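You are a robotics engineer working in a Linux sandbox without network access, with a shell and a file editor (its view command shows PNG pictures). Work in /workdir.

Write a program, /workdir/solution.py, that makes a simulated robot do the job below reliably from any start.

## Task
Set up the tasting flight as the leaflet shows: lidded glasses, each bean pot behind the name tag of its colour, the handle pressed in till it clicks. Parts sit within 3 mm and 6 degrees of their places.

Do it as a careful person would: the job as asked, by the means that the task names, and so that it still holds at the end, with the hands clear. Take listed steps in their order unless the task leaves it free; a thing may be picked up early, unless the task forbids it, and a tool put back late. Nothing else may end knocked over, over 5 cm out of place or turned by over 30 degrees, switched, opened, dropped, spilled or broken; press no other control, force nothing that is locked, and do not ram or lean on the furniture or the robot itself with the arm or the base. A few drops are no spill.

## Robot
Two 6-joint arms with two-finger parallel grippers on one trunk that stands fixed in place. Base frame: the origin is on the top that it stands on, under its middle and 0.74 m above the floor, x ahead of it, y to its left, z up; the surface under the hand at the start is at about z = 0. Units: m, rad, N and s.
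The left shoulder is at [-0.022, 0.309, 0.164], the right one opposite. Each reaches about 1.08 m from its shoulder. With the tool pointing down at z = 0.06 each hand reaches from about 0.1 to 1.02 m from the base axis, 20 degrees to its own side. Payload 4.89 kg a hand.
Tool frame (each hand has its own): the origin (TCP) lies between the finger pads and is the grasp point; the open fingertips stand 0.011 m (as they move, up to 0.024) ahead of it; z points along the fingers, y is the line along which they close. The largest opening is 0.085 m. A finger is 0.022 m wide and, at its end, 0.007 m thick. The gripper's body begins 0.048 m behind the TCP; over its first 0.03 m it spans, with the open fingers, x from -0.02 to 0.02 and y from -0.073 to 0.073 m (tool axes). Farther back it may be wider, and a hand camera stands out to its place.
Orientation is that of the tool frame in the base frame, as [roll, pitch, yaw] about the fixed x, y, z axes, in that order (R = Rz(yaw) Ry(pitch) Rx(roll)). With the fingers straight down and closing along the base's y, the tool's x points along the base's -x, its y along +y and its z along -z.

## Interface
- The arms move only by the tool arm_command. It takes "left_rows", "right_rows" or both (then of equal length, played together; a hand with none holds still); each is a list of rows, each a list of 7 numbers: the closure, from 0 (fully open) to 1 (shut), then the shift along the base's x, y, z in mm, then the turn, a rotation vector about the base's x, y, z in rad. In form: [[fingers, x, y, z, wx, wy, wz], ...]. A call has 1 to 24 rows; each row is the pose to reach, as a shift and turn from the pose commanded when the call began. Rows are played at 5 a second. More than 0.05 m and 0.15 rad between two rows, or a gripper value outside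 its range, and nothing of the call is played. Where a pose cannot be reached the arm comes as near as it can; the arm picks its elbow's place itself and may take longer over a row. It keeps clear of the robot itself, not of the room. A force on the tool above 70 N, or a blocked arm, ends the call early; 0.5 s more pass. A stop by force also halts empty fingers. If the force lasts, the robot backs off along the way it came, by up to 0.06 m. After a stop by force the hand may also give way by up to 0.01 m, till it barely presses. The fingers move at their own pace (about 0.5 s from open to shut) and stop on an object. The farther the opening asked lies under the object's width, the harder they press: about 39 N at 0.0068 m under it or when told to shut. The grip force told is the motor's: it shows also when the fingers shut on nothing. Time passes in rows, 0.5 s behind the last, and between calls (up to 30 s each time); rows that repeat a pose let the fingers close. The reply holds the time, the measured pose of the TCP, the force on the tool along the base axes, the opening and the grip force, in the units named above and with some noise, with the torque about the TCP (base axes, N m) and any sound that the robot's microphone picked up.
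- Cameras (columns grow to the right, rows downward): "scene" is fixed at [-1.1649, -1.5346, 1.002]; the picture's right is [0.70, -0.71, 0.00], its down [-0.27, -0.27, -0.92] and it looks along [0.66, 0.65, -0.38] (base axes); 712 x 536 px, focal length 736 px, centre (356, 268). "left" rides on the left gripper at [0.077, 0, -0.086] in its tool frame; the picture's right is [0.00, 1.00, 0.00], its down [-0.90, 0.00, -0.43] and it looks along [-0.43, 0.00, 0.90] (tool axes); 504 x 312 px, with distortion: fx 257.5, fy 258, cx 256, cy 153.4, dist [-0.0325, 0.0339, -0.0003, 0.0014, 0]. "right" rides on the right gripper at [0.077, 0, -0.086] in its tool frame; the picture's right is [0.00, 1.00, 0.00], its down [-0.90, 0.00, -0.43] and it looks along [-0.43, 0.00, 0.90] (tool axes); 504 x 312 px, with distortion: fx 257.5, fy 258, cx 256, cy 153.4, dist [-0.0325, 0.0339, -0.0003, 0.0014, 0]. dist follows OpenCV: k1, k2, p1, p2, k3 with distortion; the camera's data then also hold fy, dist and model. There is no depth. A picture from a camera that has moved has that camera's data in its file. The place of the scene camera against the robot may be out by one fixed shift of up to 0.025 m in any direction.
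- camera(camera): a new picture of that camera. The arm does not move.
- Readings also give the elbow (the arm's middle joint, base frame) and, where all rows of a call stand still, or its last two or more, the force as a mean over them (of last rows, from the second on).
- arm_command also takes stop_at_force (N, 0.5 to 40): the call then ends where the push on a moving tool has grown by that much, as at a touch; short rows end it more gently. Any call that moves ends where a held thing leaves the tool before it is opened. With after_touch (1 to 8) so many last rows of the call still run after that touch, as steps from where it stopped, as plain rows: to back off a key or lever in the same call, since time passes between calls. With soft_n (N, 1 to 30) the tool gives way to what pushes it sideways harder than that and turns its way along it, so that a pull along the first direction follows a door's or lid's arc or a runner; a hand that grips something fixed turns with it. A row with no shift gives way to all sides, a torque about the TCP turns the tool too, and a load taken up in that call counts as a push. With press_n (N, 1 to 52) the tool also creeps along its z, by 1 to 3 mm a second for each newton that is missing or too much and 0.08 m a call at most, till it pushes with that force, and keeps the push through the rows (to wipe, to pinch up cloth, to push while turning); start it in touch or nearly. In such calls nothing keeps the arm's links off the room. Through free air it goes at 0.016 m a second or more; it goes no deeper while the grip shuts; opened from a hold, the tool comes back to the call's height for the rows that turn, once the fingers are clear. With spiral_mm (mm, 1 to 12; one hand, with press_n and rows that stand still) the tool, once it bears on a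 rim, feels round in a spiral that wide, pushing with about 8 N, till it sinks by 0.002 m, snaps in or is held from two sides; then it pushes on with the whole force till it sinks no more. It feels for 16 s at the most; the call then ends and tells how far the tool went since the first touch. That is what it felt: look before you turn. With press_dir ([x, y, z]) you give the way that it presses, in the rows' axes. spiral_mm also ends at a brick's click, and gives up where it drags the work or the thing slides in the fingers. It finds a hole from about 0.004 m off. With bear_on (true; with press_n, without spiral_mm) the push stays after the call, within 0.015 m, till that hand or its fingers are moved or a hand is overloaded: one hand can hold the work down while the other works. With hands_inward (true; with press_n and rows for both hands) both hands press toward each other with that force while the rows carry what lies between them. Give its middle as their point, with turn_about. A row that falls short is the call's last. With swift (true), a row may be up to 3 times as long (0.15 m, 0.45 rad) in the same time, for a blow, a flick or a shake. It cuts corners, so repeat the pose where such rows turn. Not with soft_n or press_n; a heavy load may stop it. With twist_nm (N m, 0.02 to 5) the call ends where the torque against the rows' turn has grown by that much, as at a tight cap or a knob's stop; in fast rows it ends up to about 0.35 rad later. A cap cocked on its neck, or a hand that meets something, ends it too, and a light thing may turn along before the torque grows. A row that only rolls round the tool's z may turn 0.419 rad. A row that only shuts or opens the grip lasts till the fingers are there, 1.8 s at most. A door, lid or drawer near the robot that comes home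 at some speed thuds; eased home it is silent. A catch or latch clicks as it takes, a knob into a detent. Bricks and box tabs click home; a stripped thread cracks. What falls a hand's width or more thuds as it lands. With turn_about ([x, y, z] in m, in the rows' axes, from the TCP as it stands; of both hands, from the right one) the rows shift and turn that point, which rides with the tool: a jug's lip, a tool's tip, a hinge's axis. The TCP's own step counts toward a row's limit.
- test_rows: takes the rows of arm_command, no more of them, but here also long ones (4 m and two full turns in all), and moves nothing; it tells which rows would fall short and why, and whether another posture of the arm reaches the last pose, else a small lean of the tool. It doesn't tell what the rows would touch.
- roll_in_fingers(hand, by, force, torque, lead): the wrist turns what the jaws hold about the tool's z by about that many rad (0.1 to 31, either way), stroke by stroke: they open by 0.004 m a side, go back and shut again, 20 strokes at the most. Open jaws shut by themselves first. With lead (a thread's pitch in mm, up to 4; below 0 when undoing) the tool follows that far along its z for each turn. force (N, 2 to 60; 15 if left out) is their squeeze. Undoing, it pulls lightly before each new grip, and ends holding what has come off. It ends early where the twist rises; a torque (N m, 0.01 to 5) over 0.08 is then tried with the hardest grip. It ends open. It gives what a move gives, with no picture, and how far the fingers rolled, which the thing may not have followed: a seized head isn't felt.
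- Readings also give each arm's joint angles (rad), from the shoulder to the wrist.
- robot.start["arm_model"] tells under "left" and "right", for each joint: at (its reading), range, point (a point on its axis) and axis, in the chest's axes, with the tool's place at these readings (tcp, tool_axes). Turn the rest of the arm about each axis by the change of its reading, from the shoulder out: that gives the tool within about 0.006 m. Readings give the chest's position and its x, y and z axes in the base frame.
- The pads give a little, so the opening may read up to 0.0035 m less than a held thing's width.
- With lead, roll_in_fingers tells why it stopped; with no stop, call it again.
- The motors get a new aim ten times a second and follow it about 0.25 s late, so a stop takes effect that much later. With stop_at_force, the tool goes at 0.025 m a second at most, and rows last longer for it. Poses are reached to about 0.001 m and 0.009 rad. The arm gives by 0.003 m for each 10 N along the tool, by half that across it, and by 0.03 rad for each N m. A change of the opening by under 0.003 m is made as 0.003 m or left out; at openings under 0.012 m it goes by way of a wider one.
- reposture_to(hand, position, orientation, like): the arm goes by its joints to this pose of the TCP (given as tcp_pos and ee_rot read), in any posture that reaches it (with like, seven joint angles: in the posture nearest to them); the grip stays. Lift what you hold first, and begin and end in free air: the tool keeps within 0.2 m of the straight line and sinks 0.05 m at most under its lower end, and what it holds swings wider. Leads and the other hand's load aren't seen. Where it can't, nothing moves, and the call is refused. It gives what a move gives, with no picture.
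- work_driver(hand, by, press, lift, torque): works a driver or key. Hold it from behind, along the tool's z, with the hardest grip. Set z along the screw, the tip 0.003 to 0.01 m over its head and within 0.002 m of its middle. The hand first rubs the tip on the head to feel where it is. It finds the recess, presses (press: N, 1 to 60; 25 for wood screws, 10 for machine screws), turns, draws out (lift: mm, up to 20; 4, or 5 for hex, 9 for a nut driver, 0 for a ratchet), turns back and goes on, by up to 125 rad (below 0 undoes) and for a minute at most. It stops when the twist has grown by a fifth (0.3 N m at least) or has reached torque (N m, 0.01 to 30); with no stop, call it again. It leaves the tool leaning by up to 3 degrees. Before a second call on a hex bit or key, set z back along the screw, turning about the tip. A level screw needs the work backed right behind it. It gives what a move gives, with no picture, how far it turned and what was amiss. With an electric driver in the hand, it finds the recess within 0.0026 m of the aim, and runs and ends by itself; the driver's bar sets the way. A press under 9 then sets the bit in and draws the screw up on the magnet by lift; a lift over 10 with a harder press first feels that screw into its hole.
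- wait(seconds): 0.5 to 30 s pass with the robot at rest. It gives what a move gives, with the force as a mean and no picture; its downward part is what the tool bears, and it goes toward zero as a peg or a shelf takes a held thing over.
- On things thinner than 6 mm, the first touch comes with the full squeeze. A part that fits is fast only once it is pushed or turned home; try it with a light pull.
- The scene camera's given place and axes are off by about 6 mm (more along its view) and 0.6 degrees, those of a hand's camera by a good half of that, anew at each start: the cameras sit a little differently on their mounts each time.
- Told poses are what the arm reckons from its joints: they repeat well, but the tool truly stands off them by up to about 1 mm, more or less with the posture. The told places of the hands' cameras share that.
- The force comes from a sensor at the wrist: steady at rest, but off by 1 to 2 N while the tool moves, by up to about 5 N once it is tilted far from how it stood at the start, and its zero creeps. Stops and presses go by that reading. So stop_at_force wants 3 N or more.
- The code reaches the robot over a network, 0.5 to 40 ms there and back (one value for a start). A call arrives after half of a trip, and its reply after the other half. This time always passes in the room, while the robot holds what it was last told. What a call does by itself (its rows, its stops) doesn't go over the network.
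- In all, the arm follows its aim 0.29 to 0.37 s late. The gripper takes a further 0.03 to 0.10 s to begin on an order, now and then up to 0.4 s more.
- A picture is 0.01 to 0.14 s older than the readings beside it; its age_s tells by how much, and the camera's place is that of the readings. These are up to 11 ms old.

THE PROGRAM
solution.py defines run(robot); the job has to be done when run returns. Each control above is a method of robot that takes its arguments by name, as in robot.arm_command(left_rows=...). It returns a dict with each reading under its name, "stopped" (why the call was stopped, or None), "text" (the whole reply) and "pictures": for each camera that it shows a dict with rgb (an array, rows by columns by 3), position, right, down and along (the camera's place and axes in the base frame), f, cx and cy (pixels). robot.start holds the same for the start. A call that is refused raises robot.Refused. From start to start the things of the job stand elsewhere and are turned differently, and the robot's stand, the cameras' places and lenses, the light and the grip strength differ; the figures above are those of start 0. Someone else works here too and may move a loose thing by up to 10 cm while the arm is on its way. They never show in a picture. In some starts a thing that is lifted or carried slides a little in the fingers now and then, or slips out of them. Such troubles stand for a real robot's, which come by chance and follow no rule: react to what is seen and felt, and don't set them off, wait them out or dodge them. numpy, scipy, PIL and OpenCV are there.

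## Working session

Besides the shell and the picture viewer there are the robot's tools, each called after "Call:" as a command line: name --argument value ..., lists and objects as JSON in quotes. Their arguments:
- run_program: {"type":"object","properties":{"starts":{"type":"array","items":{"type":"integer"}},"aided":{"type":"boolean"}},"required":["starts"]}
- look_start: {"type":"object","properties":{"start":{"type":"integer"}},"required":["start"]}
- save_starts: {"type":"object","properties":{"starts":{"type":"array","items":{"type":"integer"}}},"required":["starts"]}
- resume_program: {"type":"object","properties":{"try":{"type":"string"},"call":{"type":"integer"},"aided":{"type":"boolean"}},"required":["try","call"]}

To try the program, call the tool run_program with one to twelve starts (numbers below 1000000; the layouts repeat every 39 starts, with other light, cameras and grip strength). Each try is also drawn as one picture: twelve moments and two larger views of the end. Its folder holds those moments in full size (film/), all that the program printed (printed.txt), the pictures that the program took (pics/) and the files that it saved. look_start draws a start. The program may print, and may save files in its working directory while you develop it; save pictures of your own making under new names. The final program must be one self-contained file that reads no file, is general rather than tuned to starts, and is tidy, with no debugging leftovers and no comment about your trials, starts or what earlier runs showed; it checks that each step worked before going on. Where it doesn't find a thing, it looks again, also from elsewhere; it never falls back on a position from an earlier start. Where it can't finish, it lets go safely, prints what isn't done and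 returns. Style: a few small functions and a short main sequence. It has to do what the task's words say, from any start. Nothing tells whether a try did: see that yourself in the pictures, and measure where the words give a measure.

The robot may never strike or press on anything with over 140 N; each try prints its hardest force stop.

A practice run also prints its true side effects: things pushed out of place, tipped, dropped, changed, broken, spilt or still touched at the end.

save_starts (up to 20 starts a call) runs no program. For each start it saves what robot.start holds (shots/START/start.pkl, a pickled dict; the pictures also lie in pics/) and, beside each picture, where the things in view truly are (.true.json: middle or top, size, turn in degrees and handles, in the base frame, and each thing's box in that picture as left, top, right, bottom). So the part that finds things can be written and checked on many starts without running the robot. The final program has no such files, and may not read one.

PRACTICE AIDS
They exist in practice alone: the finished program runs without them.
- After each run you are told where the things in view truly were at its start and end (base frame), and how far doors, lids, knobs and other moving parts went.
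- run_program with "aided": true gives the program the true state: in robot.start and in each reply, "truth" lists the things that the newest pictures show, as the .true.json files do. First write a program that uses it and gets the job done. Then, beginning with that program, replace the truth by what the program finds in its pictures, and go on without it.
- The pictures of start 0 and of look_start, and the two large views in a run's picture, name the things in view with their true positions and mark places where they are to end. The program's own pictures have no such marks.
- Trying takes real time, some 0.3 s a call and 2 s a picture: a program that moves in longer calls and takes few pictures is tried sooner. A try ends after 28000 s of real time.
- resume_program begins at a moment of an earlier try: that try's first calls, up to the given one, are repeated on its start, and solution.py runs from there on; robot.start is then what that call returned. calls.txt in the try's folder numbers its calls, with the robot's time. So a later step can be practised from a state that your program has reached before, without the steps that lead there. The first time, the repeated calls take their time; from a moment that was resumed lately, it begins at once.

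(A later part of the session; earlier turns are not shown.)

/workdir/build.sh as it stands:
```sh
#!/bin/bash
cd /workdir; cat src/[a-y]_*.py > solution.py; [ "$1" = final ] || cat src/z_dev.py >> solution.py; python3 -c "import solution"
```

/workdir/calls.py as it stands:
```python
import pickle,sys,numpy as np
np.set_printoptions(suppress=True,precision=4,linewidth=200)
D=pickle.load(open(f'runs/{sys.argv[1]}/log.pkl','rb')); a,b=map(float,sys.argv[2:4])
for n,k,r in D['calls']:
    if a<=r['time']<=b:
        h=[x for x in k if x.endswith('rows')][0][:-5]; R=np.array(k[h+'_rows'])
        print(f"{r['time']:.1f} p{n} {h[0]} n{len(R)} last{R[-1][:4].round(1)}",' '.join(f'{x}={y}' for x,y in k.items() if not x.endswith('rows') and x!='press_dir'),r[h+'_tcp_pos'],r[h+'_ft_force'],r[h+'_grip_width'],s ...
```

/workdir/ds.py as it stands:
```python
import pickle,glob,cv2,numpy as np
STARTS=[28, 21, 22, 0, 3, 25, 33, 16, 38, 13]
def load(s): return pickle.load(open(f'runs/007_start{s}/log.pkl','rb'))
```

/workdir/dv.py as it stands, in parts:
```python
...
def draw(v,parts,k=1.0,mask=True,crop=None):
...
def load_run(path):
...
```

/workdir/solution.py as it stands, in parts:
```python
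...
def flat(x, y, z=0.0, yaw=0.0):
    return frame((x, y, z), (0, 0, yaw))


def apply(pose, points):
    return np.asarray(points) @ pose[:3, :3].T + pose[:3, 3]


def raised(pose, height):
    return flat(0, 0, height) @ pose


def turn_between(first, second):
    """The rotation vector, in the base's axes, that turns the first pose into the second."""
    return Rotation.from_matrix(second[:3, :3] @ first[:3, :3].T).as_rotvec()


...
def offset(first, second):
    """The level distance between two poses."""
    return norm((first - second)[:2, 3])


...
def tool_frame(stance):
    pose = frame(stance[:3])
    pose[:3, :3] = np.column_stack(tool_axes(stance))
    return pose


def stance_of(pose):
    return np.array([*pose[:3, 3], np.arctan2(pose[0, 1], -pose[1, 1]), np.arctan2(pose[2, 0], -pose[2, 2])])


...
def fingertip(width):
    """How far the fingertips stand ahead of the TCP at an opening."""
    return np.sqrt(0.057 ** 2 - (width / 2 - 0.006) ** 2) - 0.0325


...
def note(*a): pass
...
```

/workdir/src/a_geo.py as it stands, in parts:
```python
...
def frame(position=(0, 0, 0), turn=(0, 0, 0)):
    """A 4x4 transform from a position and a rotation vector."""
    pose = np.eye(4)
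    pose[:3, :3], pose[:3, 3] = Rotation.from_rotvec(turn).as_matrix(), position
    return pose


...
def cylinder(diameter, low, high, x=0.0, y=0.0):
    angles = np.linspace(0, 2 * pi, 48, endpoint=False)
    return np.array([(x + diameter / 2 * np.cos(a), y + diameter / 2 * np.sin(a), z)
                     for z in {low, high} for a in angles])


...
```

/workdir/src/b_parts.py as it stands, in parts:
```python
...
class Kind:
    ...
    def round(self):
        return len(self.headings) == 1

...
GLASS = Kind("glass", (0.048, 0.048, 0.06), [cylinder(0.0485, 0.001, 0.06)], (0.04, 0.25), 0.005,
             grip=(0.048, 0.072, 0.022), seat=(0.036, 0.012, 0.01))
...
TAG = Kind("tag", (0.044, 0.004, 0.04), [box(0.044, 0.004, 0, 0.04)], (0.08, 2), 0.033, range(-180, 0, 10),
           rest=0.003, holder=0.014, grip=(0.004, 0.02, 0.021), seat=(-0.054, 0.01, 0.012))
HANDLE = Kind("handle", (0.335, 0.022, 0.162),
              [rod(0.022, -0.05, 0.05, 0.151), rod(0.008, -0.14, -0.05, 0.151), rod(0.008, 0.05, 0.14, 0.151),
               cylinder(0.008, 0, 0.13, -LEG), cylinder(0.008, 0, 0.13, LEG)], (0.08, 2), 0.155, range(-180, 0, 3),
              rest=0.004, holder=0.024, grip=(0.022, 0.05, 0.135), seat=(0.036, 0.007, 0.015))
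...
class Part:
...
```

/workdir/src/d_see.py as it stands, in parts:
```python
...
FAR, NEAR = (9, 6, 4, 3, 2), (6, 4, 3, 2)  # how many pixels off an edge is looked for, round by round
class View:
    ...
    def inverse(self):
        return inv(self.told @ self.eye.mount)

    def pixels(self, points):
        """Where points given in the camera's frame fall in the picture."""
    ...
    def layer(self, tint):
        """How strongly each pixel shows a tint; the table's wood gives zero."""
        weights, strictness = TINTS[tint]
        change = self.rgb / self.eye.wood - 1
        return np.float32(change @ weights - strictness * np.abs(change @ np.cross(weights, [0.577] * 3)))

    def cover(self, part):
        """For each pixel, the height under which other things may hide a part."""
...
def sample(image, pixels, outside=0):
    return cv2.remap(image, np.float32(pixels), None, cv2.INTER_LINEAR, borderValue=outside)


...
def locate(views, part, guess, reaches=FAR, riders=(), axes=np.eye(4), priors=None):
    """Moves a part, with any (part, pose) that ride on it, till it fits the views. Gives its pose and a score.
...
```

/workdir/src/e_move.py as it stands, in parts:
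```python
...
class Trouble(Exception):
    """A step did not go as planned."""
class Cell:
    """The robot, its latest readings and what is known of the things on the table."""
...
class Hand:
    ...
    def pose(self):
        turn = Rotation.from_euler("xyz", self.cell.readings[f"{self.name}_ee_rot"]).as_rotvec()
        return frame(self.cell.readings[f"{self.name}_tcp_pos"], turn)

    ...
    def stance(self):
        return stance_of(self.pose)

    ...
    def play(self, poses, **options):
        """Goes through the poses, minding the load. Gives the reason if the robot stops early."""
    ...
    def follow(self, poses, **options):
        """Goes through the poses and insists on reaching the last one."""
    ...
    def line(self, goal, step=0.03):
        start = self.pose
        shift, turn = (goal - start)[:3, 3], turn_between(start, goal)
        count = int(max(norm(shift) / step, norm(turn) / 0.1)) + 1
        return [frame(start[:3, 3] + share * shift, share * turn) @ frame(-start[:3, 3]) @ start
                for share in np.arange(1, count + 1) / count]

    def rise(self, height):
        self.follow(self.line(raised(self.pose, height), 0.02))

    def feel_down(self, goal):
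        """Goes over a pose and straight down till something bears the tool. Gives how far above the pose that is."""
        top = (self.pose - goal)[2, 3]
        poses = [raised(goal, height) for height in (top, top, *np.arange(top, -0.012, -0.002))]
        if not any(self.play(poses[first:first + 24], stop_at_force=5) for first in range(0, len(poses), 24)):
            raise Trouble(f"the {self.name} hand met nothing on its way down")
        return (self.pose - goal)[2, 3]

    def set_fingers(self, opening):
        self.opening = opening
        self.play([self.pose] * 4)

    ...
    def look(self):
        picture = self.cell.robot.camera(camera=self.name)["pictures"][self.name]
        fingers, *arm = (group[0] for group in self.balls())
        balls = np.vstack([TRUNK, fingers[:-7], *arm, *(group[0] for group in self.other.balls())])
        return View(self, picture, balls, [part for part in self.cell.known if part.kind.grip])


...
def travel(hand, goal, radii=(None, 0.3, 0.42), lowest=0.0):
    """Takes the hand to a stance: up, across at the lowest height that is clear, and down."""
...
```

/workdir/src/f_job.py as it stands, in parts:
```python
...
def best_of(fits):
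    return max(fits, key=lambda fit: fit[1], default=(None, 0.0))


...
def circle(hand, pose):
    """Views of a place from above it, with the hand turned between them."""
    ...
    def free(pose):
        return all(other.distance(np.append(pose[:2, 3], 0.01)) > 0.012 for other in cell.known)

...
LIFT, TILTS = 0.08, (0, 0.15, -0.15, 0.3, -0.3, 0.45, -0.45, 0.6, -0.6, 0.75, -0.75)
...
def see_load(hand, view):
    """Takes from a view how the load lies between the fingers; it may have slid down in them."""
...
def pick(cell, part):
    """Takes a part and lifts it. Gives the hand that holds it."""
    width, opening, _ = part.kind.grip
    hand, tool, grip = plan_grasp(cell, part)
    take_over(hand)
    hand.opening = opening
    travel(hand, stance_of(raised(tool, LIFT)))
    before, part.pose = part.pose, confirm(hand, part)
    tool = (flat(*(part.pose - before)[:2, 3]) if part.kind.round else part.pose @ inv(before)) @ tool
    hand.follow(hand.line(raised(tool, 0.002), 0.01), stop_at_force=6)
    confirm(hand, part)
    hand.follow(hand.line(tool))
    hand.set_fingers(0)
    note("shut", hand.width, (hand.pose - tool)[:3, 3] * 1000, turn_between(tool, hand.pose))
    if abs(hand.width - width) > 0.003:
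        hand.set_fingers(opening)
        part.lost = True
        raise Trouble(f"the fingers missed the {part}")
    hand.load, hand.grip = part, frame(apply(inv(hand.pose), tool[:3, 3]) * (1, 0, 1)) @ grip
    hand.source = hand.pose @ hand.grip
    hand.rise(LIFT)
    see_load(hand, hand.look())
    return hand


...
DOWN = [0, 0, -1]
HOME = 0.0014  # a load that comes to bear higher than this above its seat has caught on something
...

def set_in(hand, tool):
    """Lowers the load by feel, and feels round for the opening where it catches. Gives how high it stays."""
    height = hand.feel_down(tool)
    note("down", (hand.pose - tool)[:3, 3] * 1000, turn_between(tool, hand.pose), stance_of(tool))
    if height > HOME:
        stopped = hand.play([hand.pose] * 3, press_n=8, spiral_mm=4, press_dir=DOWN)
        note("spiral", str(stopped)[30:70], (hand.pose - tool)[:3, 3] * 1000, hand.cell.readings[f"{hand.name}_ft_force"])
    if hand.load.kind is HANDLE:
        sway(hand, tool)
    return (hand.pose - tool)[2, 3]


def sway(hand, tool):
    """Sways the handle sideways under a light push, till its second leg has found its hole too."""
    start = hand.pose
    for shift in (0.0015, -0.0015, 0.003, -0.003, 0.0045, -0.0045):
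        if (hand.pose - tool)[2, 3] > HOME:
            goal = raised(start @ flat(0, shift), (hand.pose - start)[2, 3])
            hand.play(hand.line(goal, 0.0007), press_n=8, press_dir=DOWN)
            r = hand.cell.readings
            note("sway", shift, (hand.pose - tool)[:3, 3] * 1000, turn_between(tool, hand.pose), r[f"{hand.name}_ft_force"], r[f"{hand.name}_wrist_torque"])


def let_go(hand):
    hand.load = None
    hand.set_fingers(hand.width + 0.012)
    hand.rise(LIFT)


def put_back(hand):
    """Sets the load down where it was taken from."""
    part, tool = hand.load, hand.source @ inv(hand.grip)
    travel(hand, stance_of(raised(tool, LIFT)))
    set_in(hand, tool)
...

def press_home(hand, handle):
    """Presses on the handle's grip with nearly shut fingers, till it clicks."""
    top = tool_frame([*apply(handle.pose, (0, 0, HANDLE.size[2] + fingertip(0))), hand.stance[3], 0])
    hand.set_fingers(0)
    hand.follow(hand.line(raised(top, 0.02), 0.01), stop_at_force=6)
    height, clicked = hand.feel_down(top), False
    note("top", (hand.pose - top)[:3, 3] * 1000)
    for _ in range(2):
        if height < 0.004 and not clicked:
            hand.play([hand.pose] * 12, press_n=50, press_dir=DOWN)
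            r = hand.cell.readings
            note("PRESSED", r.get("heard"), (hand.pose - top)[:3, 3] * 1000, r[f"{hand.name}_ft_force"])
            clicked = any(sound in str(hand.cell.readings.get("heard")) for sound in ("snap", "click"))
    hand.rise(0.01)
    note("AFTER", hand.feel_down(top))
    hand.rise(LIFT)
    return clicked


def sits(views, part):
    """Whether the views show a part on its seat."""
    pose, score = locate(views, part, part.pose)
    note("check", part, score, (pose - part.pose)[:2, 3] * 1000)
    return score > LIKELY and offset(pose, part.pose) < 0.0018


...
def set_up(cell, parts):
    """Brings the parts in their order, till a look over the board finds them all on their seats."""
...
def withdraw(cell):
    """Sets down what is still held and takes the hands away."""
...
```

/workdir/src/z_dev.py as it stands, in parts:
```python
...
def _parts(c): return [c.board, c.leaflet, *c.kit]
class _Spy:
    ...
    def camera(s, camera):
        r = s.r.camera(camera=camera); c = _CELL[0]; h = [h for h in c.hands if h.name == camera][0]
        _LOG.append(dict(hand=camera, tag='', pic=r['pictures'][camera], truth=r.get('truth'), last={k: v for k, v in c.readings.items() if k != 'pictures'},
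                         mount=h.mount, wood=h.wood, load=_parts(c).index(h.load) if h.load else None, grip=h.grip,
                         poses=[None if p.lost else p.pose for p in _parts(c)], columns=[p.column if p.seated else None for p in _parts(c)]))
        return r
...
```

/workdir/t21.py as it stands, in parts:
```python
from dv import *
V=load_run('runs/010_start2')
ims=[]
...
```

```bash
cd /workdir && python3 - <<'E'
import re
p='src/e_move.py'; s=open(p).read()
s=s.replace('''        count = int(max(norm(shift) / step, norm(turn) / 0.1)) + 1
''','''        count = int(max(norm(shift), 0.3 * norm(turn)) / step) + 1
''')
s=s.replace('''    def rise(self, height):
        self.follow(self.line(raised(self.pose, height), 0.02))
''','''    def rise(self, height, **options):
        return self.play(self.line(raised(self.pose, height), 0.02), **options)
''')
open(p,'w').write(s)
p='src/f_job.py'; s=open(p).read()
a=s.index('def set_in'); b=s.index('def let_go')
s=s[:a]+'''def set_in(hand, tool):
    """Lowers the load by feel, and feels round for the opening where it catches. Gives how high it stays."""
    if hand.load.kind is HANDLE:
        return twist_in(hand, tool)
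    height = hand.feel_down(tool)
    note("down", (hand.pose - tool)[:3, 3] * 1000, turn_between(tool, hand.pose), stance_of(tool))
    if height > HOME:
        stopped = hand.play([hand.pose] * 3, press_n=8, spiral_mm=4, press_dir=DOWN)
        note("spiral", str(stopped)[30:70], (hand.pose - tool)[:3, 3] * 1000, hand.cell.readings[f"{hand.name}_ft_force"])
    return (hand.pose - tool)[2, 3]


def twist_in(hand, tool):
    """Twists the handle to and fro under a light push, till one foot after the other has dropped into its hole."""
    for along, across in ((0, 0), (0.0015, 0), (-0.0015, 0), (0, 0.005), (0, -0.005)):
        aim = tool @ flat(along, across)
        height = hand.feel_down(aim)
        note("down", along, across, (hand.pose - tool)[:3, 3] * 1000, turn_between(tool, hand.pose))
        for yaw in 0.011 * np.array([0, 1, 2, 3, 2, 1, 0, -1, -2, -3, -2, -1, 0, 1]):
            fall = np.inf
            while fall > 0.001 and height > HOME:
                goal = raised(aim @ flat(0, 0, 0, yaw * (height > 0.007)), height)
                hand.play(hand.line(goal, 0.0012) + [goal], press_n=6, press_dir=DOWN)
                fall = (goal - hand.pose)[2, 3]
                height -= fall
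                note("twist", yaw, (hand.pose - tool)[:3, 3] * 1000, turn_between(tool, hand.pose))
            if height < 0.007:
                return height
        hand.rise(0.021 - height)
    return np.inf


'''+s[b:]
a=s.index('def press_home'); b=s.index('def sits')
s=s[:a]+'''def press_home(hand, handle):
    """Presses on the handle's grip with shut fingers, till it clicks. Tells whether it is home."""
    top = tool_frame([*apply(handle.pose, (0, 0, HANDLE.size[2] + fingertip(0))), hand.stance[3], 0])
    hand.set_fingers(0)
    hand.follow(hand.line(raised(top, 0.02), 0.01), stop_at_force=6)
    for _ in range(3):
        height = hand.feel_down(top)
        note("top", (hand.pose - top)[:3, 3] * 1000)
        if height > 0.004:
            break
        hand.play([hand.pose] * 12, press_n=50, press_dir=DOWN)
        r = hand.cell.readings
        note("PRESSED", r.get("heard"), (hand.pose - top)[:3, 3] * 1000, r[f"{hand.name}_ft_force"])
        clicked = any(sound in str(hand.cell.readings.get("heard")) for sound in ("snap", "click"))
        hand.rise(0.035)
        note("AFTER", hand.feel_down(top))
        if clicked:
            break
    hand.rise(LIFT)
    return clicked


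'''+s[b:]
s=s.replace('''    hand.rise(LIFT)
    see_load(hand, hand.look())
''','''    if hand.rise(0.03, stop_at_force=10):
        let_go(hand)
        raise Trouble(f"the {part} is stuck")
    hand.rise(LIFT - 0.03)
    see_load(hand, hand.look())
''')
s=s.replace('''offset(pose, part.pose) < 0.0018''','''offset(pose, part.pose) < (0.002 if part.kind.round else 0.003)''')
open(p,'w').write(s)
p='src/b_parts.py'; s=open(p).read()
s=s.replace('grip=(0.004, 0.02, 0.021)','grip=(0.004, 0.016, 0.021)')
open(p,'w').write(s)
E
cat > mkresume.py <<'E'
"""mkresume.py RUN_startS picture_index [extra.py]: builds a solution.py that goes on from that picture; prints the call number."""
import sys,pickle,subprocess,base64,os
run,i=sys.argv[1],int(sys.argv[2])
D=pickle.load(open(f'runs/{run}/log.pkl','rb')); l=D['log'][i]
calls=[int(x.split()[0]) for x in open(f'runs/{run}/calls.txt') if x.split()[-1]=='camera']
print('call',calls[i],'hand',l['hand'],'load',l['load'],'time',l['last']['time'])
L=lambda a: None if a is None else a.tolist()
state=dict(eyes={h:(L(m),L(w)) for h,(m,w) in D['eyes'].items()},poses=[L(p) for p in l['poses']],columns=l['columns'],hand=l['hand'],load=l['load'],grip=L(l['grip']))
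subprocess.run('./build.sh')
open('solution.py','a').write(f'''
_STATE={state!r}
def survey(cell):
    cell.readings=cell.robot.wait(seconds=0.5)
    for h in cell.hands:
        h.mount,h.wood=map(np.array,_STATE['eyes'][h.name]); h.opening=h.width
    for p,q,c in zip(_parts(cell),_STATE['poses'],_STATE['columns']): p.pose,p.lost,p.seated=None if q is None else np.array(q),q is None,c is not None
    if _STATE['load'] is not None:
        h=[h for h in cell.hands if h.name==_STATE['hand']][0]; h.load,h.grip,h.opening=_parts(cell)[_STATE['load']],np.array(_STATE['grip']),0; h.source=h.load.pose; h.load.pose=h.pose@h.grip
'''+(open(sys.argv[3]).read() if sys.argv[3:] else ''))
E
cat > exp/nohaudit.py <<'E'
def _run(robot):
    cell=Cell(robot); survey(cell); set_up(cell, cell.kit); withdraw(cell)
E
python3 mkresume.py 011_start19 117 exp/nohaudit.py; head -3 runs/011_start19/calls.txt
```

```text
call 507 hand right load 18 time 679.2
1 0.0 s test_rows
2 1.5 s arm_command
3 1.5 s test_rows
```

Call:
resume_program --try "011_start19" --call 507

```text
start 19: the program ran to its end; ended at 754 s after 45 calls; force stops 0; side effects: none; picture: runs/015_start19/film.png
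truly, at the start (base frame, m): flight board middle [0.239, 0.049, 0.011], turned 99.0 degrees; tasting glass middle [0.2, 0.275, 0.03], turned -91.0 degrees; aroma lid middle [0.401, 0.298, 0.014], turned -172.0 degrees; red bean pot middle [0.387, -0.169, 0.016], turned -78.0 degrees; red name tag middle [0.465, -0.283, 0.023], turned -80.0 degrees; aroma lid middle [0.342, 0.405, 0.014], turned -62.0 degrees; orange bean pot middle [0.285, -0.176, 0.016], turned -24.0 degrees; orange name tag middle [0.521, -0.274, 0.023], turned -80.0 degrees; tasting glass middle [0.323, 0.27, 0.03], turned -89.0 degrees; aroma lid middle [0.48, 0.302, 0.014], turned -84.0 degrees; purple bean pot middle [0.286, -0.258, 0.016], turned 8.0 degrees; purple name tag middle [0.455, -0.22, 0.023], turned -80.0 degrees; tasting glass middle [0.25, 0.388, 0.03], turned -99.0 degrees; aroma lid middle [0.424, 0.425, 0.014], turned -90.0 degrees; green bean pot middle [0.399, -0.328, 0.016], turned 70.0 degrees; green name tag middle [0.51, -0.21, 0.023], turned -80.0 degrees
truly, at the end (base frame, m): flight board middle [0.239, 0.048, 0.011], turned 99.0 degrees; tasting glass middle [0.198, 0.077, 0.042], turned -143.0 degrees; aroma lid middle [0.188, 0.146, 0.079], turned 137.0 degrees; red bean pot middle [0.272, -0.053, 0.029], turned -42.0 degrees; red name tag middle [0.308, -0.047, 0.03], turned 99.0 degrees; tasting glass middle [0.187, 0.146, 0.042], turned -99.0 degrees; aroma lid middle [0.209, 0.008, 0.079], turned -173.0 degrees; orange bean pot middle [0.261, 0.016, 0.029], turned -92.0 degrees; orange name tag middle [0.298, 0.021, 0.03], turned 99.0 degrees; tasting glass middle [0.21, 0.008, 0.042], turned -155.0 degrees; aroma lid middle [0.22, -0.061, 0.079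], turned -150.0 degrees; purple bean pot middle [0.251, 0.085, 0.029], turned -45.0 degrees; purple name tag middle [0.287, 0.091, 0.03], turned 99.0 degrees; tasting glass middle [0.22, -0.062, 0.042], turned -166.0 degrees; aroma lid middle [0.199, 0.077, 0.079], turned 175.0 degrees; green bean pot middle [0.24, 0.154, 0.029], turned 92.0 degrees
[726 p3] PRESSED snap [-0.3012 -1.0092 -2.0833] [-8.6, -12.5, 49.7]
[730 p3] AFTER -0.00148
left 0 real 207 cpu 3 sim 754.0
```

```bash
cd /workdir && cut -c1-200 runs/015_start19/notes.txt; python3 calls.py 015_start19 715 735
```

```text
[682 p1] load 0.554 [0.1028 0.0757 0.    ] 0 None
[682 p1] board 0.757 [ 0.0431 -0.3227] 0.000432
[686 p2] load 0.57 [-0.1541  0.5833  0.    ] 0 None
[686 p2] board 0.781 [-0.2571  0.7606] -0.000616
[689 p2] down 0 0 [ 0.128   0.7463 15.1044] [-0.0022  0.0013 -0.0035]
[691 p2] twist 0 [-0.072   0.6463 14.9044] [-0.002   0.0001 -0.0035]
[692 p2] twist 0.011 [-0.172   0.5463 14.9044] [-0.0017 -0.0019 -0.0035]
[694 p2] twist 0.022 [-0.172  -0.6537 14.4044] [ 0.0008 -0.0055 -0.0165]
[696 p2] twist 0.033 [ 0.228  -0.0537 14.4044] [ 0.004   0.0001 -0.0275]
[697 p2] twist 0.022 [-0.072  -0.0537 14.4044] [ 0.0042 -0.001  -0.0275]
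[699 p2] twist 0.011 [-0.172  -0.0537 14.3044] [ 0.0022 -0.0013 -0.0235]
[701 p2] twist 0 [ 0.428   1.2463 13.1044] [-0.0065  0.0027 -0.0115]
[702 p2] twist 0 [-0.372   0.4463 13.0044] [ 0.0001 -0.0004  0.0025]
[704 p2] twist -0.011 [-0.372   0.4463 13.0044] [ 0.0001 -0.0004  0.0025]
[706 p2] twist -0.022 [ 0.128   0.0463 12.9044] [0.0044 0.0044 0.0215]
[708 p2] twist -0.033 [ 0.828  -1.8537  9.8044] [ 0.002  -0.0001  0.0355]
[709 p2] twist -0.033 [-0.272  -0.5537  3.7044] [-0.0055  0.0027  0.0335]
[712 p2] twist -0.033 [ 0.128  -0.5537  0.3044] [-0.0058 -0.0015  0.0165]
[715 p3] board 0.727 [ 0.0953 -0.625 ] 0.0046
[723 p3] top [-0.2012 -0.9092 -0.2833]
[726 p3] PRESSED snap [-0.3012 -1.0092 -2.0833] [-8.6, -12.5, 49.7]
[730 p3] AFTER -0.00148
[744 p6] board 0.715 [-0.2096 -0.1996] 0.000404
[744 p6] check lid 0.916 [-0.1578  0.0604]
[744 p6] check lid 0.942 [ 0.1581 -0.1649]
[744 p6] check lid 0.924 [0.3634 0.0368]
[744 p6] check lid 0.879 [0.6585 0.0711]
[744 p6] check red pot 0.746 [-0.7065 -0.7257]
[744 p6] check orange pot 0.793 [-1.1196 -0.2346]
[744 p6] check purple pot 0.814 [-0.8472 -0.3812]
[744 p6] check green pot 0.826 [-0.5914 -0.4898]
[744 p6] check red tag 0.774 [-0.5235  0.2039]
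[744 p6] check orange tag 0.734 [-0.2285 -0.5904]
[744 p6] check purple tag 0.936 [ 0.1668 -0.4335]
[744 p6] check green tag 0.825 [-0.2306  0.1306]
715.3 p2 r n5 last[ 0.6  0.   0.  80. ]  [0.2033, 0.0432, 0.2448] [0.1, 0.4, -0.9] 0.0335  
717.2 p3 r n4 last[1. 0. 0. 0.]  [0.2033, 0.0433, 0.2447] [0.1, 0.1, -0.6] 0.0  
719.4 p3 r n5 last[  1.    0.   -1.3 -31.5] stop_at_force=6 [0.203, 0.0423, 0.2132] [-0.3, 0.0, -0.1] 0.0  
723.1 p3 r n19 last[  1.    0.3  -0.3 -32. ] stop_at_force=5 [0.2031, 0.0411, 0.1929] [-0.2, 1.3, 0.8] 0.0 stopped in row 16 (right hand): the force on the tool change 
726.2 p3 r n12 last[1. 0. 0. 0.] press_n=50 [0.203, 0.041, 0.1911] [-8.6, -12.5, 49.7] 0.0  snap
727.3 p3 r n2 last[ 1.  0.  0. 35.]  [0.2032, 0.0409, 0.2068] [-0.5, 1.2, -1.0] 0.0  
730.4 p3 r n15 last[  1.    0.1   1.1 -24. ] stop_at_force=5 [0.2038, 0.042, 0.1917] [0.2, 0.7, 0.7] 0.0 stopped in row 13 (right hand): the force on the tool change 
731.9 p3 r n4 last[ 1.  0.  0. 80.]  [0.2036, 0.0418, 0.2718] [-0.1, -0.1, -0.7] 0.0  
735.0 p3 r n12 last[  0.8  47.1   7.7 -51.8]  [0.2502, 0.0503, 0.2199] [-0.3, 0.5, -1.0] 0.02  
```

View /workdir/runs/015_start19/film.png

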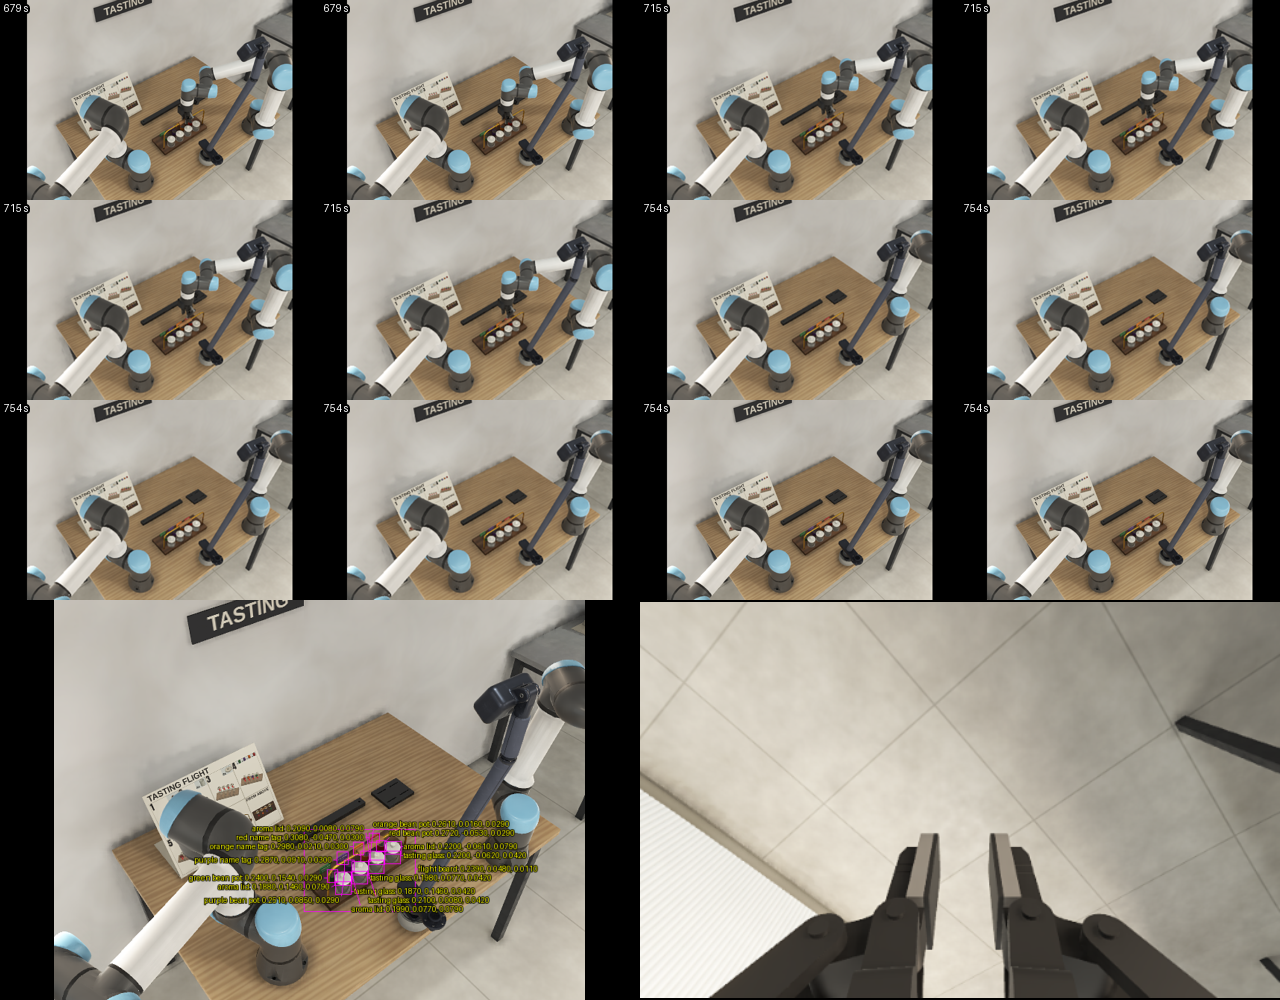

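```bash
cd /workdir && python3 - <<'E'
import pickle,glob,json
for f in sorted(glob.glob('runs/0*/log.pkl')):
    try: D=pickle.load(open(f,'rb'))
    except Exception as e: continue
    if not isinstance(D,dict): continue
    out=[(i,round(l['last']['time']),t['centre'],t.get('foot_top_z'),t['tilt']) for i,l in enumerate(D['log']) if l.get('truth') for t in l['truth'] if 'handle' in t['name'] and l['last']['time']>400]
    if out: print(f,out[:6])
n=0
for f in glob.glob('shots/*/pics/*.true.json'):
    for t in json.load(open(f))['things']:
        if 'handle' in t['name'] and n<3: print(f,t); n+=1
E
grep -l handle runs/011_start5/film/* runs/011_start5/pics/*.json 2>/dev/null | head; ls runs/015_start19/film runs/015_start19/pics; cat t19.py | head -20
```

```text
shots/26/pics/000_scene.true.json {'name': 'carry handle', 'centre': [0.425, 0.017, 0.085], 'size': [0.335, 0.022, 0.162], 'yaw': -78.0, 'tilt': 0, 'foot_top_z': [0.004, 0.166], 'box': [307, 167, 491, 303]}
shots/26/pics/000_right.true.json {'name': 'carry handle', 'centre': [0.425, 0.017, 0.085], 'size': [0.335, 0.022, 0.162], 'yaw': -78.0, 'tilt': 0, 'foot_top_z': [0.004, 0.166]}
shots/26/pics/000_left.true.json {'name': 'carry handle', 'centre': [0.425, 0.017, 0.085], 'size': [0.335, 0.022, 0.162], 'yaw': -78.0, 'tilt': 0, 'foot_top_z': [0.004, 0.166], 'box': [159, 17, 521, 116]}
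runs/015_start19/film:
00_679s.png
01_679s.png
02_715s.png
03_715s.png
04_715s.png
05_715s.png
06_754s.png
07_754s.png
08_754s.png
09_754s.png
10_754s.png
11_754s.png

runs/015_start19/pics:
554_right.json
554_right.png
558_right.json
558_right.png
561_right.json
561_right.png
579_right.json
579_right.png
590_right.json
590_right.png
593_right.json
593_right.png
596_right.json
596_right.png
from dv import *
import sys
run=sys.argv[1]
for s in sys.argv[2:]:
    D=pickle.load(open(f'runs/{run}_start{s}/log.pkl','rb')); L=D['log']
    print('==',s)
    for i,l in enumerate(L):
        if not l['truth'] or i==0: continue
        new=[k for k,(a,b) in enumerate(zip(l['columns'],L[i-1]['columns'])) if a is not None and b is None]
        for k in new:
            p=parts_of(l)[k]; c=apply(p.pose,[0,0,p.kind.size[2]/2]); T=[t for t in l['truth'] if p.kind.name in t['name']]
            B=[t for t in l['truth'] if 'board' in t['name']]
            if not T or not B: print(i,p,'?'); continue
            t=min(T,key=lambda t:norm(t['centre']-c)); b=flat(*B[0]['centre'][:2],0,np.radians(B[0]['yaw']))
            print(i,p,(apply(inv(b),t['centre'])*1000).round(1),t.get('tilt'),end=' | ')
    print()
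```

```bash
cd /workdir && cat > exp/probe.py <<'E'
def _run(robot):
    cell=Cell(robot); survey(cell); hand=cell.hands[1]; H=cell.kit[-1]
    def tr():
        for c in ('right','left','scene'):
            r=robot.r.camera(camera=c); print(c,[(t['centre'],t['foot_top_z'],t['tilt']) for t in r['truth'] if 'handle' in t['name']],end='; ')
        print()
    tr()
    for s in ((0.45,-0.05,0.3,pi,0.4),(0.4,0,0.25,pi,0.7),(0.3,0,0.35,pi,0)):
        with suppress(Trouble): travel(hand,np.array(s)); tr()
    for x in (0,0.045,-0.045,0):
        top = tool_frame([*apply(H.pose, (x, 0, HANDLE.size[2] + fingertip(0))), -1.42, 0])
        hand.opening=0; travel(hand,stance_of(raised(top,0.05))); hand.follow(hand.line(raised(top,0.015)))
        a=hand.feel_down(top); hand.play([hand.pose] * 12, press_n=52, press_dir=DOWN); r=cell.readings; b=(hand.pose-top)[2,3]
        hand.rise(0.035); print(x,a,b,r.get('heard'),hand.feel_down(top)); hand.rise(0.05)
    with suppress(Trouble): travel(hand,np.array((0.45,-0.05,0.3,pi,0.4))); tr()
E
python3 mkresume.py 015_start19 5 exp/probe.py; tail -3 runs/015_start19/calls.txt; grep -c camera runs/015_start19/calls.txt
```

```text
call 26 hand right load None time 743.7
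550 749.7 s arm_command
551 749.7 s test_rows
552 754.0 s arm_command
124
```

```bash
cd /workdir && sed -i "s/^print('call',calls\[i\]/calls=calls[-len(D['log']):]\nprint('call',calls[i]/" mkresume.py && python3 mkresume.py 015_start19 5 exp/probe.py && python3 -c "import solution" && ls runs | tail -5
```

```text
call 548 hand right load None time 743.7
011_start9
012_start19
013_start19
014_start19
015_start19
```

Call:
resume_program --try "015_start19" --call 548 --aided true

```text
start 19: the program ran to its end; ended at 816 s after 60 calls; force stops 0; side effects: none; picture: runs/016_start19/film.png
truly, at the start (base frame, m): flight board middle [0.239, 0.049, 0.011], turned 99.0 degrees; tasting glass middle [0.2, 0.275, 0.03], turned -91.0 degrees; aroma lid middle [0.401, 0.298, 0.014], turned -172.0 degrees; red bean pot middle [0.387, -0.169, 0.016], turned -78.0 degrees; red name tag middle [0.465, -0.283, 0.023], turned -80.0 degrees; aroma lid middle [0.342, 0.405, 0.014], turned -62.0 degrees; orange bean pot middle [0.285, -0.176, 0.016], turned -24.0 degrees; orange name tag middle [0.521, -0.274, 0.023], turned -80.0 degrees; tasting glass middle [0.323, 0.27, 0.03], turned -89.0 degrees; aroma lid middle [0.48, 0.302, 0.014], turned -84.0 degrees; purple bean pot middle [0.286, -0.258, 0.016], turned 8.0 degrees; purple name tag middle [0.455, -0.22, 0.023], turned -80.0 degrees; tasting glass middle [0.25, 0.388, 0.03], turned -99.0 degrees; aroma lid middle [0.424, 0.425, 0.014], turned -90.0 degrees; green bean pot middle [0.399, -0.328, 0.016], turned 70.0 degrees; green name tag middle [0.51, -0.21, 0.023], turned -80.0 degrees
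truly, at the end (base frame, m): flight board middle [0.239, 0.048, 0.011], turned 99.0 degrees; tasting glass middle [0.198, 0.077, 0.042], turned -143.0 degrees; aroma lid middle [0.188, 0.146, 0.079], turned 137.0 degrees; red bean pot middle [0.273, -0.053, 0.029], turned -42.0 degrees; red name tag middle [0.308, -0.047, 0.03], turned 99.0 degrees; tasting glass middle [0.187, 0.146, 0.042], turned -99.0 degrees; aroma lid middle [0.209, 0.008, 0.079], turned -173.0 degrees; orange bean pot middle [0.261, 0.016, 0.029], turned -92.0 degrees; orange name tag middle [0.298, 0.022, 0.03], turned 99.0 degrees; tasting glass middle [0.21, 0.008, 0.042], turned -155.0 degrees; aroma lid middle [0.22, -0.061, 0.079], turned -150.0 degrees; purple bean pot middle [0.251, 0.085, 0.029], turned -45.0 degrees; purple name tag middle [0.287, 0.091, 0.03], turned 99.0 degrees; tasting glass middle [0.22, -0.061, 0.042], turned -166.0 degrees; aroma lid middle [0.199, 0.077, 0.079], turned 175.0 degrees; green bean pot middle [0.24, 0.154, 0.029], turned 92.0 degrees
right []; left []; scene []; 
right []; left []; scene []; 
right []; left []; scene []; 
right []; left []; scene []; 
0 -0.0013833308830731583 -0.0017833308830731698 None -0.0014833308830731473
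0.045 -0.0013833308830731583 -0.0017833308830731698 None -0.0014833308830731473
-0.045 -0.0014833308830731473 -0.0018833308830731588 None -0.0013833308830731583
0 -0.0013833308830731583 -0.0017833308830731698 None -0.001583330883073164
right []; left []; scene []; 
left 0 real 147 cpu 1 sim 816.1
```

```bash
cd /workdir && cat mont.py | head -20; cat > t31.py <<'E'
from dv import *
ims=[]
for run,idx,c in (('011_start17',range(17,32),(0.382,0.156,0.024)),('010_start2',(32,38,41),(0.231,0.429,0.024))):
    V=load_run('runs/'+run)
    for i in idx:
        if i>=len(V): continue
        v=V[i]; p=apply(v.inverse(),c); u=v.pixels(p)
        if p[2]>0 and 20<u[0]<484 and 20<u[1]<292 and v.free[int(u[1]),int(u[0])]>.5:
            k=p[2]/0.07
            im=draw(v,[],k,mask=False,crop=(np.array(c),160)); cv2.putText(im,f'{run[-2:]}/{i} d{p[2]:.2f}',(2,12),0,.45,(0,0,255)); ims.append(im)
print(len(ims))
ims=ims[:12]; ims+=[ims[0]*0]*(-len(ims)%4)
cv2.imwrite('v/ly.png',np.vstack([np.hstack(ims[i:i+4]) for i in range(0,len(ims),4)]))
import collections
C=collections.Counter()
for f in glob.glob('runs/01[01]*/log.pkl'):
    D=pickle.load(open(f,'rb'))
    for n,k,r in D.get('calls',[]):
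        if r.get('heard'): C[str(r['heard'])]+=1
print(C)
E
python3 t31.py
```

```text
import sys, numpy as np, cv2
def mont(files, out, cols=3, scale=1.0, labels=None):
    ims=[cv2.imread(f) if isinstance(f,str) else f for f in files]
    ims=[cv2.resize(i,None,fx=scale,fy=scale,interpolation=cv2.INTER_CUBIC if scale>1 else cv2.INTER_AREA) for i in ims]
    h=max(i.shape[0] for i in ims); w=max(i.shape[1] for i in ims)
    rows=(len(ims)+cols-1)//cols
    M=np.zeros((rows*h,cols*w,3),np.uint8)
    for k,i in enumerate(ims):
        y,x=k//cols*h,k%cols*w
        M[y:y+i.shape[0],x:x+i.shape[1]]=i
        l=labels[k] if labels else (files[k][-28:] if isinstance(files[k],str) else str(k))
        cv2.putText(M,l,(x+3,y+14),0,0.45,(0,0,0),3);cv2.putText(M,l,(x+3,y+14),0,0.45,(0,255,255),1)
    cv2.imwrite(out,M)
if __name__=='__main__':
    mont(sys.argv[4:],sys.argv[1],int(sys.argv[2]),float(sys.argv[3]))
10
Counter({'snap': 6, 'thud, thud': 2, 'pop, thud': 1, 'thud': 1, 'thud, thud, thud': 1, 'crash': 1, 'thud, thud, thud, thud': 1, 'crash, thud, thud, thud, thud': 1})
```

View /workdir/v/ly.png

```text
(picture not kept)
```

```bash
cd /workdir && cat > t32.py <<'E'
from dv import *
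LY=lambda k: flat(0,0,k.size[1]/2)@frame(turn=(pi/2,0,0))@flat(0,0,-k.size[2]/2)
for run,groups,c in (('011_start17',None,(0.382,0.156,0.024)),('010_start2',None,(0.231,0.429,0.024))):
    V=load_run('runs/'+run)
    idx=[i for i in range(16,45) if i<len(V) and (run[2]=='1' or i>=31)]
    print(run,[(i,V[i].hand[0],V[i].l['load']) for i in idx])
    for i0 in idx:
        v=V[i0]; p=apply(v.inverse(),c); u=v.pixels(p)
        if not(p[2]>0 and 10<u[0]<494 and 10<u[1]<302): continue
        part=Part(GLASS,'clear')
        pose,sc=best_of(locate([v],part,flat(*c[:2],0,y)@LY(GLASS)) for y in np.arange(6)*pi/6)
        up=locate([v],part,flat(*c[:2]),(14,*FAR))[1]
        ax=pose[:3,2]; 
        if ax[0]+ax[1]<0: pose=pose@flat(0,0,.06)@frame(turn=(0,pi,0)); ax=pose[:3,2]
        d=v.told[:3,3]-c; d/=norm(d); L=v.layer('clear'); t=[]
        for z in (0,0.06):
            P=np.vstack([cylinder(r,z,z) for r in (0.012,0.024,0.036)]); px=v.pixels(apply(v.inverse()@pose,P))[None]
            t.append(np.median(sample(L,px)))
        print(i0,round(sc,2),'upright',round(up,2),(apply(pose,(0,0,.03))-c)[:2]*1000//1,'axis',round(np.degrees(np.arctan2(ax[1],ax[0]))),'obl',round(d@ax,2),np.round(t,3),'free',v.free[int(u[1]),int(u[0])])
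E
python3 t32.py
```

```text
011_start17 [(16, 'r', 2), (17, 'r', None), (18, 'r', None), (19, 'r', None), (20, 'l', None), (21, 'l', None), (22, 'l', None), (23, 'r', None), (24, 'r', None), (25, 'r', None), (26, 'r', None), (27, 'l', None), (28, 'l', None), (29, 'l', None), (30, 'l', None), (31, 'l', None), (32, 'l', None), (33, 'l', None), (34, 'r', None), (35, 'r', None), (36, 'r', None), (37, 'l', None), (38, 'l', None), (39, 'l', None), (40, 'l', None), (41, 'r', None), (42, 'r', None), (43, 'r', None), (44, 'r', None)]
16 0.0 upright 0.0 [0. 0.] axis 90 obl 0.29 [-0.036  0.128] free 1.0
18 0.27 upright 0.19 [ -3. -10.] axis -31 obl 0.0 [0.072 0.061] free 0.0
19 0.56 upright 0.44 [-3.  2.] axis 38 obl -0.34 [0.145 0.358] free 1.0
21 0.64 upright 0.43 [-1.  0.] axis 42 obl -0.51 [0.179 0.242] free 1.0
22 0.26 upright 0.18 [-2.  1.] axis 29 obl -0.52 [0.164 0.198] free 0.0
25 0.6 upright 0.0 [-3. -1.] axis 37 obl -0.28 [0.123 0.222] free 1.0
26 0.71 upright 0.43 [-3.  1.] axis 30 obl -0.51 [0.144 0.278] free 1.0
27 0.79 upright 0.49 [-3.  3.] axis 38 obl 0.17 [0.196 0.173] free 1.0
28 0.53 upright 0.42 [-1.  1.] axis 25 obl 0.17 [0.219 0.165] free 1.0
29 0.54 upright 0.46 [-1.  1.] axis 36 obl -0.07 [0.104 0.194] free 1.0
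30 0.0 upright 0.0 [0. 0.] axis 90 obl -0.09 [0.029 0.139] free 0.0
31 0.24 upright 0.18 [-2.  1.] axis 29 obl -0.51 [0.15 0.19] free 0.3333333
32 0.68 upright 0.48 [-2.  0.] axis 41 obl -0.5 [0.165 0.216] free 1.0
34 0.56 upright 0.44 [-3.  2.] axis 38 obl -0.34 [0.133 0.331] free 1.0
35 0.25 upright 0.17 [-3.  3.] axis 71 obl -0.65 [0.142 0.101] free 0.0
37 0.84 upright 0.43 [-4.  3.] axis 37 obl 0.16 [0.156 0.153] free 1.0
38 0.55 upright 0.44 [-2.  1.] axis 26 obl 0.18 [0.201 0.162] free 1.0
39 0.58 upright 0.46 [ 1. -2.] axis 39 obl -0.08 [0.088 0.178] free 1.0
40 0.0 upright 0.0 [0. 0.] axis 90 obl -0.09 [0.038 0.143] free 0.0
43 0.63 upright 0.0 [-2. -2.] axis 38 obl -0.28 [0.125 0.226] free 1.0
44 0.74 upright 0.45 [-1.  0.] axis 35 obl -0.54 [0.174 0.31 ] free 1.0
010_start2 [(31, 'r', None), (32, 'r', None), (33, 'r', None), (34, 'r', None), (35, 'r', None), (36, 'r', None), (37, 'r', None), (38, 'l', None), (39, 'l', None), (40, 'l', None), (41, 'l', None), (42, 'l', None), (43, 'l', None), (44, 'l', 6)]
32 0.4 upright 0.27 [4. 2.] axis 49 obl -0.73 [0.23  0.167] free 1.0
38 0.69 upright 0.44 [-5.  3.] axis 53 obl 0.07 [0.116 0.201] free 1.0
41 0.67 upright 0.46 [ 0. -1.] axis 52 obl -0.46 [0.158 0.225] free 1.0
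```

```bash
cd /workdir && cat > t32.py <<'E'
from dv import *
LY=lambda k: flat(0,0,k.size[1]/2)@frame(turn=(pi/2,0,0))@flat(0,0,-k.size[2]/2)
for run,idx,c,ax in (('011_start17',(19,21,25,26,27,28,29,32,34,37,38,39,43,44),(0.382,0.156,0.024),41),('010_start2',(32,38,41),(0.231,0.429,0.024),51)):
    V=load_run('runs/'+run); part=Part(GLASS,'clear'); W=[V[i] for i in idx]
    pose,sc=locate(W,part,flat(*c[:2],0,np.radians(ax+90))@LY(GLASS)); print(run,sc,apply(pose,(0,0,.03)),pose[:3,2])
    for i0,v in zip(idx,W):
        d=v.told[:3,3]-c; d/=norm(d); L=v.layer('clear'); t=[]; C=v.cover(part)
        for z in (0.0035,0.03,0.0565):
            P=np.vstack([cylinder(r,z,z) for r in (0.008,0.016,0.024)]); px=v.pixels(apply(v.inverse()@pose,P))[None]
            ok=sample(C,px,9)==0
            t.append(np.percentile(sample(L,px)[ok],35) if ok.mean()>.3 else np.nan)
        print(i0,'obl',round(d@pose[:3,2],2),np.round(t,3),np.round(np.array(t)/t[1],2)[::2])
E
python3 t32.py
```

```text
011_start17 0.4666655417632819 [0.3788 0.1572 0.024 ] [0.7505 0.6609 0.    ]
19 obl -0.36 [0.116 0.319 0.216] [0.36 0.68]
21 obl -0.51 [0.192 0.321 0.227] [0.6  0.71]
25 obl -0.31 [0.124 0.282   nan] [0.44  nan]
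26 obl -0.56 [0.201 0.305   nan] [0.66  nan]
27 obl 0.2 [0.214 0.31  0.265] [0.69 0.85]
28 obl 0.28 [0.244 0.291 0.239] [0.84 0.82]
29 obl -0.09 [0.163 0.291 0.255] [0.56 0.88]
32 obl -0.5 [0.177 0.286 0.199] [0.62 0.7 ]
34 obl -0.37 [0.104 0.289 0.2  ] [0.36 0.69]
37 obl 0.2 [0.19  0.276 0.23 ] [0.69 0.83]
38 obl 0.27 [0.221 0.292 0.233] [0.76 0.8 ]
39 obl -0.09 [0.143 0.281 0.237] [0.51 0.84]
43 obl -0.3 [0.124 0.287   nan] [0.43  nan]
44 obl -0.57 [0.21  0.315   nan] [0.67  nan]
010_start2 0.6079745722487049 [0.2323 0.4283 0.024 ] [0.6438 0.7652 0.    ]
32 obl -0.73 [0.218 0.227   nan] [0.96  nan]
38 obl 0.07 [0.143 0.281 0.268] [0.51 0.95]
41 obl -0.45 [0.221 0.307 0.213] [0.72 0.69]
```

```bash
cd /workdir && cat > t33.py <<'E'
from dv import *
LY=lambda k: flat(0,0,k.size[1]/2)@frame(turn=(pi/2,0,0))@flat(0,0,-k.size[2]/2)
ims=[]
for run,idx,c,ax in (('011_start17',(19,21,25,26,27,28,29),(0.382,0.156,0.024),41),('010_start2',(32,38,41),(0.231,0.429,0.024),51)):
    V=load_run('runs/'+run); part=Part(GLASS,'clear'); W=[V[i] for i in idx]
    pose,sc=locate(W,part,flat(*c[:2],0,np.radians(ax+90))@LY(GLASS))
    for i0,v in zip(idx,W):
        d=v.told[:3,3]-c; d/=norm(d); L=v.layer('clear')
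        a=pose[:3,2]-d*(d@pose[:3,2]); a/=norm(a); b=np.cross(a,d)
        g=np.linspace(-.05,.05,250); P=c+g[None,:,None]*a+g[30:-30,None,None]*b
        im=sample(L,v.pixels(apply(v.inverse(),P))); im=cv2.applyColorMap(np.uint8((im/0.45).clip(0,1)*255),cv2.COLORMAP_TURBO)
        for z in (0,.06):
            Q=apply(pose,cylinder(.048,z,z))-c; Q=Q+(Q@d/(norm(v.told[:3,3]-c)-Q@d))[:,None]*(Q-np.outer(Q@d,d))
            for q in Q[::2]: cv2.circle(im,(int(125+q@a*2500),int(95+q@b*2500)),1,(255,255,255),-1)
        cv2.putText(im,f'{run[-2:]}/{i0} {d@pose[:3,2]:.2f}',(2,12),0,.45,(255,255,255)); ims.append(im)
ims+=[ims[0]*0]*(-len(ims)%4)
cv2.imwrite('v/ly.png',np.vstack([np.hstack(ims[i:i+4]) for i in range(0,len(ims),4)]))
E
python3 t33.py
```

```text
(no output)
```

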